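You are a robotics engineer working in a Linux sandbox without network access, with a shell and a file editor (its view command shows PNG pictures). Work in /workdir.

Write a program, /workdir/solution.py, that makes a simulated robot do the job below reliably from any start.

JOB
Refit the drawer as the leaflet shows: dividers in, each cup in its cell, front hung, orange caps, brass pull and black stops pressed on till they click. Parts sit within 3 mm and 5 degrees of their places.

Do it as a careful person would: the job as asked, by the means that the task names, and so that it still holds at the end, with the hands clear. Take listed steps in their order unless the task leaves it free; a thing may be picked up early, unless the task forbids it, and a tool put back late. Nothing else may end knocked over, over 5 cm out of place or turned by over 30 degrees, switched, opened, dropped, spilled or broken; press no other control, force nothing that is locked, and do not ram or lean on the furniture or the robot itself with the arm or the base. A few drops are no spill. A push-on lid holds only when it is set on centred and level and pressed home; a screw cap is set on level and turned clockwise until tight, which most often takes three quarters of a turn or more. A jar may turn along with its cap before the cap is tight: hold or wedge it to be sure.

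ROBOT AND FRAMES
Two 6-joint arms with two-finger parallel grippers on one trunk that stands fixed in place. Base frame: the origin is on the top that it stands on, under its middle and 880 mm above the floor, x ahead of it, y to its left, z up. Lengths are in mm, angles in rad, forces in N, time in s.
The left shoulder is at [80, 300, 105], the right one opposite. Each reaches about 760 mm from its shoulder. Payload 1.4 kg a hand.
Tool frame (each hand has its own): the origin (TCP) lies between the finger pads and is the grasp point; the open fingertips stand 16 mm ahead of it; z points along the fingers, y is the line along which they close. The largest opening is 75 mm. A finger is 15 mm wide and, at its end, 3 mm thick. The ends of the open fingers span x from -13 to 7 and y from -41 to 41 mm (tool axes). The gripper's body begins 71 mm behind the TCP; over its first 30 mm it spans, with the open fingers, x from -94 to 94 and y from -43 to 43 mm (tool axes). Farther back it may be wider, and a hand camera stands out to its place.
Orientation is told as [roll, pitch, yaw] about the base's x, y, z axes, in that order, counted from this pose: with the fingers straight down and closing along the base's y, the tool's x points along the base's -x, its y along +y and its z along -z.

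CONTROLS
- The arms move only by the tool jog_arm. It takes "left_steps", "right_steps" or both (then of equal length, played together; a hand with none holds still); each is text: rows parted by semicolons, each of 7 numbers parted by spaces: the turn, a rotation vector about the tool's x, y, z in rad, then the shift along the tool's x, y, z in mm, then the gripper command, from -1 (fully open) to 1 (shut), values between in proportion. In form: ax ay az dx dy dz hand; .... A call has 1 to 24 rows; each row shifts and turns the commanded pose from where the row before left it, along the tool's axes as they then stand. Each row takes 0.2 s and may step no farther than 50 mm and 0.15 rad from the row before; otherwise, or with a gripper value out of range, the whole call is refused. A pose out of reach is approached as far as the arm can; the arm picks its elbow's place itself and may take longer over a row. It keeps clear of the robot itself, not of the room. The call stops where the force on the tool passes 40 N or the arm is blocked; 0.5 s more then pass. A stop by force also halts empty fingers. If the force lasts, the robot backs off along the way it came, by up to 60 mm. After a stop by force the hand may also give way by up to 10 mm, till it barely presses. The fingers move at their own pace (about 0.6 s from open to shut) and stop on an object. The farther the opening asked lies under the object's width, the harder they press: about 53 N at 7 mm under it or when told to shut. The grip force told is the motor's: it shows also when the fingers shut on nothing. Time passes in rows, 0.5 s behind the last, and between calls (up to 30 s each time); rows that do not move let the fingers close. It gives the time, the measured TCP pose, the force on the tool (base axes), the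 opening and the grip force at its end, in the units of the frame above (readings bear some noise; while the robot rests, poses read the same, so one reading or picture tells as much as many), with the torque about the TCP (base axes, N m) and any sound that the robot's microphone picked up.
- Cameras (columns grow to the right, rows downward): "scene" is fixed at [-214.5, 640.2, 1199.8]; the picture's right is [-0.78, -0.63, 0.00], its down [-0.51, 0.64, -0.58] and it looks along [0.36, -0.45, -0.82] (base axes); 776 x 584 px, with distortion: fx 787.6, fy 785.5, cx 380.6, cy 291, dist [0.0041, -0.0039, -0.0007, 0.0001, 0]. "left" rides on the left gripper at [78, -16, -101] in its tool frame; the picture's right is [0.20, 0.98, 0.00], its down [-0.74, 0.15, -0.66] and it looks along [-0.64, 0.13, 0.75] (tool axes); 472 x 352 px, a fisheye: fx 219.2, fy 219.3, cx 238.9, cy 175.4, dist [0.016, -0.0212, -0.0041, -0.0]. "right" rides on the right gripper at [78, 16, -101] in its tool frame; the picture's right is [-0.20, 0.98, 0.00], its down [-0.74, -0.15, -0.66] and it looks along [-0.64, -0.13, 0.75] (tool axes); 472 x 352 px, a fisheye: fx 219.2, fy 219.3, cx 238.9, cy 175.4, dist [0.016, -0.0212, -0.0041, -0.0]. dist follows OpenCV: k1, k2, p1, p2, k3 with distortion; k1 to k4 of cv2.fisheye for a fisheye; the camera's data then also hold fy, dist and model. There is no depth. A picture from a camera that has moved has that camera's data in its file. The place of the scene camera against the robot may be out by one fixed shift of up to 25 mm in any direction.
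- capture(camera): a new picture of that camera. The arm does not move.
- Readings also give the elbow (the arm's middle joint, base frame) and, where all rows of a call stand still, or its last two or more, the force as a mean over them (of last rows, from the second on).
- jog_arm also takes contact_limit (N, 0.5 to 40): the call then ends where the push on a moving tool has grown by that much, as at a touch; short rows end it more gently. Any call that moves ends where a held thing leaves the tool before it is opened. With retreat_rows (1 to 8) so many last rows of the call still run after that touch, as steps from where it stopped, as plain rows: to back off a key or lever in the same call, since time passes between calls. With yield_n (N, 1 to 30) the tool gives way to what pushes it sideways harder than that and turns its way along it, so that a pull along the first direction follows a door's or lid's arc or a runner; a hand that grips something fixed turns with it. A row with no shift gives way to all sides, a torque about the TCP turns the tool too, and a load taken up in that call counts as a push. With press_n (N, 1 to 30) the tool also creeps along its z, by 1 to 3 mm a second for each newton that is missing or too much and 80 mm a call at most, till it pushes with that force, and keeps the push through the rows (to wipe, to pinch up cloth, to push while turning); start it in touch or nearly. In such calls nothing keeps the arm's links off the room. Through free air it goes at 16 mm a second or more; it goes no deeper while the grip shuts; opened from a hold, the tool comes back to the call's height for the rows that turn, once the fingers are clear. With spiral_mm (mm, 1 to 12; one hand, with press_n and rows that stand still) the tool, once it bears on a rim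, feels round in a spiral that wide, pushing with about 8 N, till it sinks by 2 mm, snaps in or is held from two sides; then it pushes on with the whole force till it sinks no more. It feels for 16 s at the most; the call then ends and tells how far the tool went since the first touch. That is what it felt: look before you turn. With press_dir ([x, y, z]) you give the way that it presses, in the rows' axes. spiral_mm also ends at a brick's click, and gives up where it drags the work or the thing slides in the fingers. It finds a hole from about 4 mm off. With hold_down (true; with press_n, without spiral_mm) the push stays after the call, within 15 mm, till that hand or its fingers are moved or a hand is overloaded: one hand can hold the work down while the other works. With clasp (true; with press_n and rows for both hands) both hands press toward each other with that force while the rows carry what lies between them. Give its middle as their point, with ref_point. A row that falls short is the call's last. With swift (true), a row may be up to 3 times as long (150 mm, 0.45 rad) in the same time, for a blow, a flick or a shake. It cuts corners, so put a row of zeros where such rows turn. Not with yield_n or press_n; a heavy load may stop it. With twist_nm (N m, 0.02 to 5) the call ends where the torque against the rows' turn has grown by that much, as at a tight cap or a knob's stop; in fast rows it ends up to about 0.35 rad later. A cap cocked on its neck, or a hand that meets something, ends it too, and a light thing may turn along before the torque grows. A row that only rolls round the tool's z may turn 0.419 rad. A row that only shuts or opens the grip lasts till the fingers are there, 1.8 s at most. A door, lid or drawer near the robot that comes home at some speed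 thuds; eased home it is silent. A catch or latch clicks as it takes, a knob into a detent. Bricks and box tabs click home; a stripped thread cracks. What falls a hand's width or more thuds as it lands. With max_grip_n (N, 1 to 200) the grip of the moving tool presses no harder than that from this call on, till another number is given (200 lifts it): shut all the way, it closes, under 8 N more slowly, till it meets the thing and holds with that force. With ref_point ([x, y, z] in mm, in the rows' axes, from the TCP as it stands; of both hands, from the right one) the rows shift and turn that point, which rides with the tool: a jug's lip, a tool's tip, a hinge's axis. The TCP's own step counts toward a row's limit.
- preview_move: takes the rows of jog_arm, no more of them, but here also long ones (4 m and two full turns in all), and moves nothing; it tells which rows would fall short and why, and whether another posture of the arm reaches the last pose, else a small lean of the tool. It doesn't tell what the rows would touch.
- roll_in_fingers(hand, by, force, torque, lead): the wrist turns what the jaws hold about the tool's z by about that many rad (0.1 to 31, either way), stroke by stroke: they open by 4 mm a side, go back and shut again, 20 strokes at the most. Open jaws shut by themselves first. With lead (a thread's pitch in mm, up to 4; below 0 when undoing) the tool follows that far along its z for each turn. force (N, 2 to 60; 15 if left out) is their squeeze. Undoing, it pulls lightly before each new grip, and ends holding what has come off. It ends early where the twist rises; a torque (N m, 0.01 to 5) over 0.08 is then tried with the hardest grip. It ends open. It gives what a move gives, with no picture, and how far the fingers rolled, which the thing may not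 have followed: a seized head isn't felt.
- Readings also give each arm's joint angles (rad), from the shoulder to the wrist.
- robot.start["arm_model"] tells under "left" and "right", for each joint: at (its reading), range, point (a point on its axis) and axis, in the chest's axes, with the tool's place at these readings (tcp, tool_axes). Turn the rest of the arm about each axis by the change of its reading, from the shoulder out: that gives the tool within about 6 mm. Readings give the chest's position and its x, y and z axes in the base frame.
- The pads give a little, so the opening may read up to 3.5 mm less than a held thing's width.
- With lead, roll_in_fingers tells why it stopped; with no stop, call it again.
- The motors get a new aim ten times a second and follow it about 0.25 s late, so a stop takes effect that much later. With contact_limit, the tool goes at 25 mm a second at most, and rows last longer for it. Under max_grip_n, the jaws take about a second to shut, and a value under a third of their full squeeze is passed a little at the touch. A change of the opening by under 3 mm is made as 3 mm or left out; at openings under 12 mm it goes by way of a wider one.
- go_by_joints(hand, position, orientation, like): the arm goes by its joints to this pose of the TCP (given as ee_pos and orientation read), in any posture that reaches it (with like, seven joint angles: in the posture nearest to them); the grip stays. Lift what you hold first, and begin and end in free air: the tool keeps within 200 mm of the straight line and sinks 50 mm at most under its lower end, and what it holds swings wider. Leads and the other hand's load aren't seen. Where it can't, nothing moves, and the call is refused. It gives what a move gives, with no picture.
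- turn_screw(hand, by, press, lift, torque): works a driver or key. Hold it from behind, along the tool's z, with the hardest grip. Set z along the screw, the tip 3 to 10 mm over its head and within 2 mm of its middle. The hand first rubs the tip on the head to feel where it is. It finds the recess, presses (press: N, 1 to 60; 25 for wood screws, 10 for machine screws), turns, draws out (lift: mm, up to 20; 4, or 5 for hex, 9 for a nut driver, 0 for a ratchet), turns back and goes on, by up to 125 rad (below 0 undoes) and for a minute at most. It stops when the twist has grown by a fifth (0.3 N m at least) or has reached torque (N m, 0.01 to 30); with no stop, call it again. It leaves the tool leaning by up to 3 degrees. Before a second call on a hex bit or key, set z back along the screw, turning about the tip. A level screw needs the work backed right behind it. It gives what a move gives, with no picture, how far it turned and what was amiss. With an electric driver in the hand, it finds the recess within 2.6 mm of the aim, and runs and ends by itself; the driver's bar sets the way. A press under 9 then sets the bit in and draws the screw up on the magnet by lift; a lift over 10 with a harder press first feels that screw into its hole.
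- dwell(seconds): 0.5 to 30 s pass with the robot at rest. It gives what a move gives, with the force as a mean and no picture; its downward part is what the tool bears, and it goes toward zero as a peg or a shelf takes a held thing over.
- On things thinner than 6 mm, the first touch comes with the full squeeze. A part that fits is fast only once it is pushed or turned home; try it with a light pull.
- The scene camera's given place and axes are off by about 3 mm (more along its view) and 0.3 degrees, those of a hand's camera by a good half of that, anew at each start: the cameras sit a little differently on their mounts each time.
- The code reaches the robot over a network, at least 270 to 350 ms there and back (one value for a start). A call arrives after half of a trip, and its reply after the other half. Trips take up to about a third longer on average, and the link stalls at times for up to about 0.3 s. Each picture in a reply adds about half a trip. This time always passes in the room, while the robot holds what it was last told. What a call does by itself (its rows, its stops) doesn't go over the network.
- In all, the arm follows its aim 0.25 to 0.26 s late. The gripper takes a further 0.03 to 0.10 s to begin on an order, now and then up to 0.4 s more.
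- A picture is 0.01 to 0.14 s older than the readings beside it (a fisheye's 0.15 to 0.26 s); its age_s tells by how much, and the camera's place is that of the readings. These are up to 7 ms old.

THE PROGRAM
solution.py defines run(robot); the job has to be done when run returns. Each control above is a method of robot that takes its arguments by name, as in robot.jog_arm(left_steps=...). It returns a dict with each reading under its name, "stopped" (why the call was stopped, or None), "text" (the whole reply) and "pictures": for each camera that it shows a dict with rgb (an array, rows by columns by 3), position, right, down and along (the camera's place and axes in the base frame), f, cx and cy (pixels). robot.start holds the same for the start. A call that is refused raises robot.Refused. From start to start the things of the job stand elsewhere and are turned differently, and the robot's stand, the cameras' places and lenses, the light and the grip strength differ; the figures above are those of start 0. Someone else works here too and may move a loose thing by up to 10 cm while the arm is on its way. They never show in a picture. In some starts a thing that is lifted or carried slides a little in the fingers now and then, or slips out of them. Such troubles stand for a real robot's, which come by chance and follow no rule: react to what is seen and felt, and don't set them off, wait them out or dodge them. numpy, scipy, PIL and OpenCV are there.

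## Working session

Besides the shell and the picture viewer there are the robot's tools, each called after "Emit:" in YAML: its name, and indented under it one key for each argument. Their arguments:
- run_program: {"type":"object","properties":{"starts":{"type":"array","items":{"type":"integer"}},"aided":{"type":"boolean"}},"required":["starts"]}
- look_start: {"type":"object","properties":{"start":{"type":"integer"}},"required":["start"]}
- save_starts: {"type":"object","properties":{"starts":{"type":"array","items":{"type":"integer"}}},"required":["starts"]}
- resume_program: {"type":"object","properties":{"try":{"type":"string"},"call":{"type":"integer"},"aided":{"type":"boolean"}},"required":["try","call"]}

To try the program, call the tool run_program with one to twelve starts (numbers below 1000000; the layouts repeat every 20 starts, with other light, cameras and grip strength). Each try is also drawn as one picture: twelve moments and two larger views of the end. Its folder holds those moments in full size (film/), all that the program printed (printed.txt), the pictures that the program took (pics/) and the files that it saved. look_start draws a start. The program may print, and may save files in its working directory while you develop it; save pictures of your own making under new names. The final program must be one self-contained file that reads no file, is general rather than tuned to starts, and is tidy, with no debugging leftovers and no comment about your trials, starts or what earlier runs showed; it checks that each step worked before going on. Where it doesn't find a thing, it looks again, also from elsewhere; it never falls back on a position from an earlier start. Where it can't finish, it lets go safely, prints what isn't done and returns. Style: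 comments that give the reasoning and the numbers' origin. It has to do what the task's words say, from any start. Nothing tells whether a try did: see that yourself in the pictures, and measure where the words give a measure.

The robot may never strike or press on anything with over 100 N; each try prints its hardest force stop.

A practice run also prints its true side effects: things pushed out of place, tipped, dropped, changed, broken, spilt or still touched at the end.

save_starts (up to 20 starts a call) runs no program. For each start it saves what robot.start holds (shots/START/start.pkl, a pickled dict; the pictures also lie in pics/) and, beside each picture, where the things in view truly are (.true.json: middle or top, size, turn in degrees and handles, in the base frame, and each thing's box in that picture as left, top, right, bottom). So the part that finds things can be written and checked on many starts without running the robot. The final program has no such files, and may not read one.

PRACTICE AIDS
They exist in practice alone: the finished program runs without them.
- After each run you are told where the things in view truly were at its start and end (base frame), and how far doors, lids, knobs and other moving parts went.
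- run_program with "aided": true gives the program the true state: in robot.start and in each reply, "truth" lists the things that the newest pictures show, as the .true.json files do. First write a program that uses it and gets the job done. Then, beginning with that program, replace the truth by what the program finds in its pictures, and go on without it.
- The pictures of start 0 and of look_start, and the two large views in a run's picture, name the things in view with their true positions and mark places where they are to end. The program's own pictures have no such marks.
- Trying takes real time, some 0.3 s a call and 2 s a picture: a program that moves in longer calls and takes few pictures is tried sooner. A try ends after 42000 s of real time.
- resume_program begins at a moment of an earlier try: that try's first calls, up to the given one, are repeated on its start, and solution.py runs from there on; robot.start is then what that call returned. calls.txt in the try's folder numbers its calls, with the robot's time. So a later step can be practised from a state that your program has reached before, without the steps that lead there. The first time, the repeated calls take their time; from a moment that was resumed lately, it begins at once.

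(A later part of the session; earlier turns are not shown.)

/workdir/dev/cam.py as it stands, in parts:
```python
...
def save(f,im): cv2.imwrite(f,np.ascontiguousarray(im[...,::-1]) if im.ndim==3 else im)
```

View /workdir/dev/slip173.png

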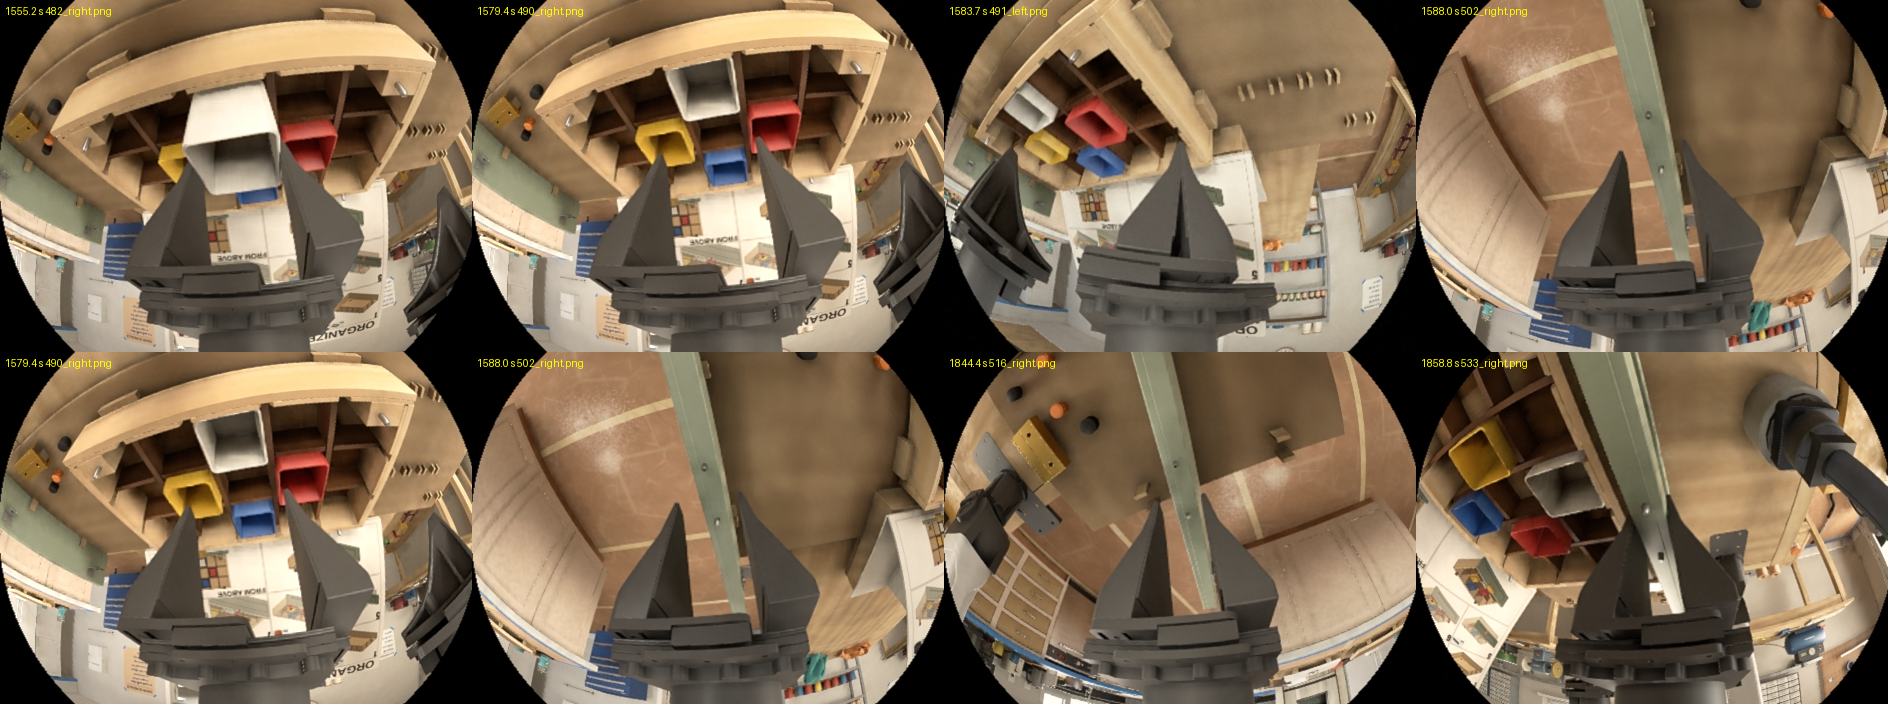

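```bash
cd /workdir; python3 - <<'E'
import glob,json
from PIL import Image,ImageDraw
T={int(l.split()[0]):l.split()[1] for l in open('runs/052_start173/calls.txt')}
num=lambda p:int(p.split('/')[-1].split('_')[0])
P=sorted(glob.glob('runs/052_start173/pics/*.png'),key=num)
sel=[p for p in P if num(p)>1300]
print([(num(p),T[num(p)]) for p in sel][:22])
sel=sel[:12]
im=Image.new('RGB',(472*4,352*3))
for i,p in enumerate(sel):
    a=Image.open(p).convert('RGB'); ImageDraw.Draw(a).text((5,5),T[num(p)]+' s '+p.split('/')[-1],fill=(255,255,0)); im.paste(a,(472*(i%4),352*(i//4)))
im.save('dev/slip173.png')
E
```

```text
Traceback (most recent call last):
  File "<stdin>", line 7, in <module>
KeyError: 2231
```

View /workdir/dev/slip173.png

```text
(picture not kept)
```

```bash
cd /workdir; python3 - <<'E'
import glob
from PIL import Image,ImageDraw
caps=[l.split() for l in open('runs/052_start173/calls.txt') if 'capture' in l]
num=lambda p:int(p.split('/')[-1].split('_')[0])
P=[p for p in sorted(glob.glob('runs/052_start173/pics/*.png'),key=num) if num(p)]
sel=[(c,p) for c,p in zip(caps,P) if float(c[1])>1550][:8]
im=Image.new('RGB',(472*4,352*2))
for i,(c,p) in enumerate(sel):
    a=Image.open(p).convert('RGB'); ImageDraw.Draw(a).text((5,5),c[1]+' s '+p.split('/')[-1],fill=(255,255,0)); im.paste(a,(472*(i%4),352*(i//4)))
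im.save('dev/slip173b.png')
E
```

```text
(no output)
```

View /workdir/dev/slip173b.png

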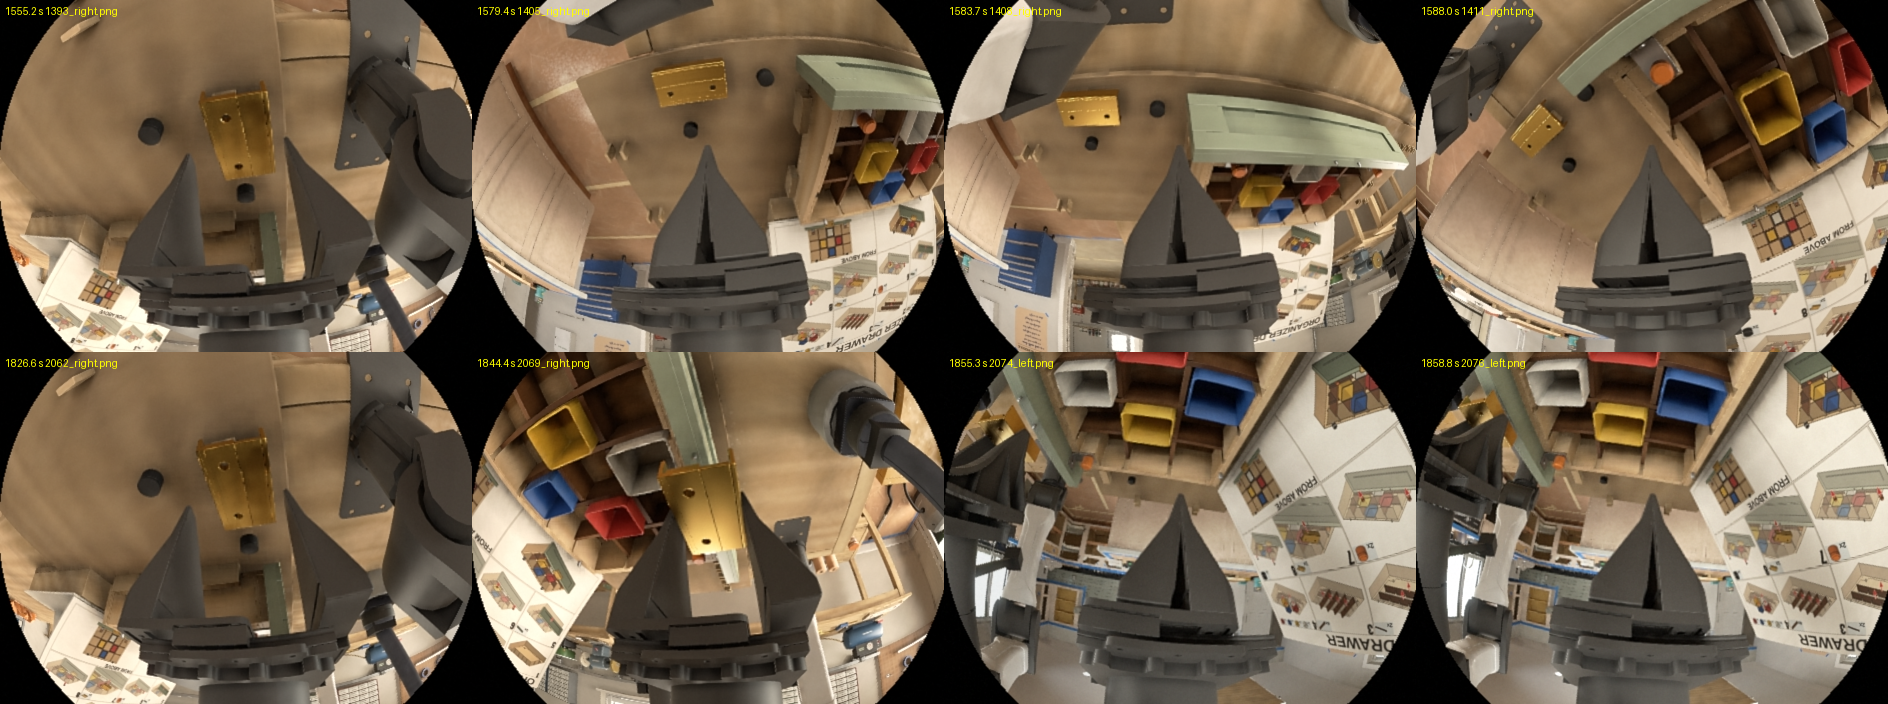

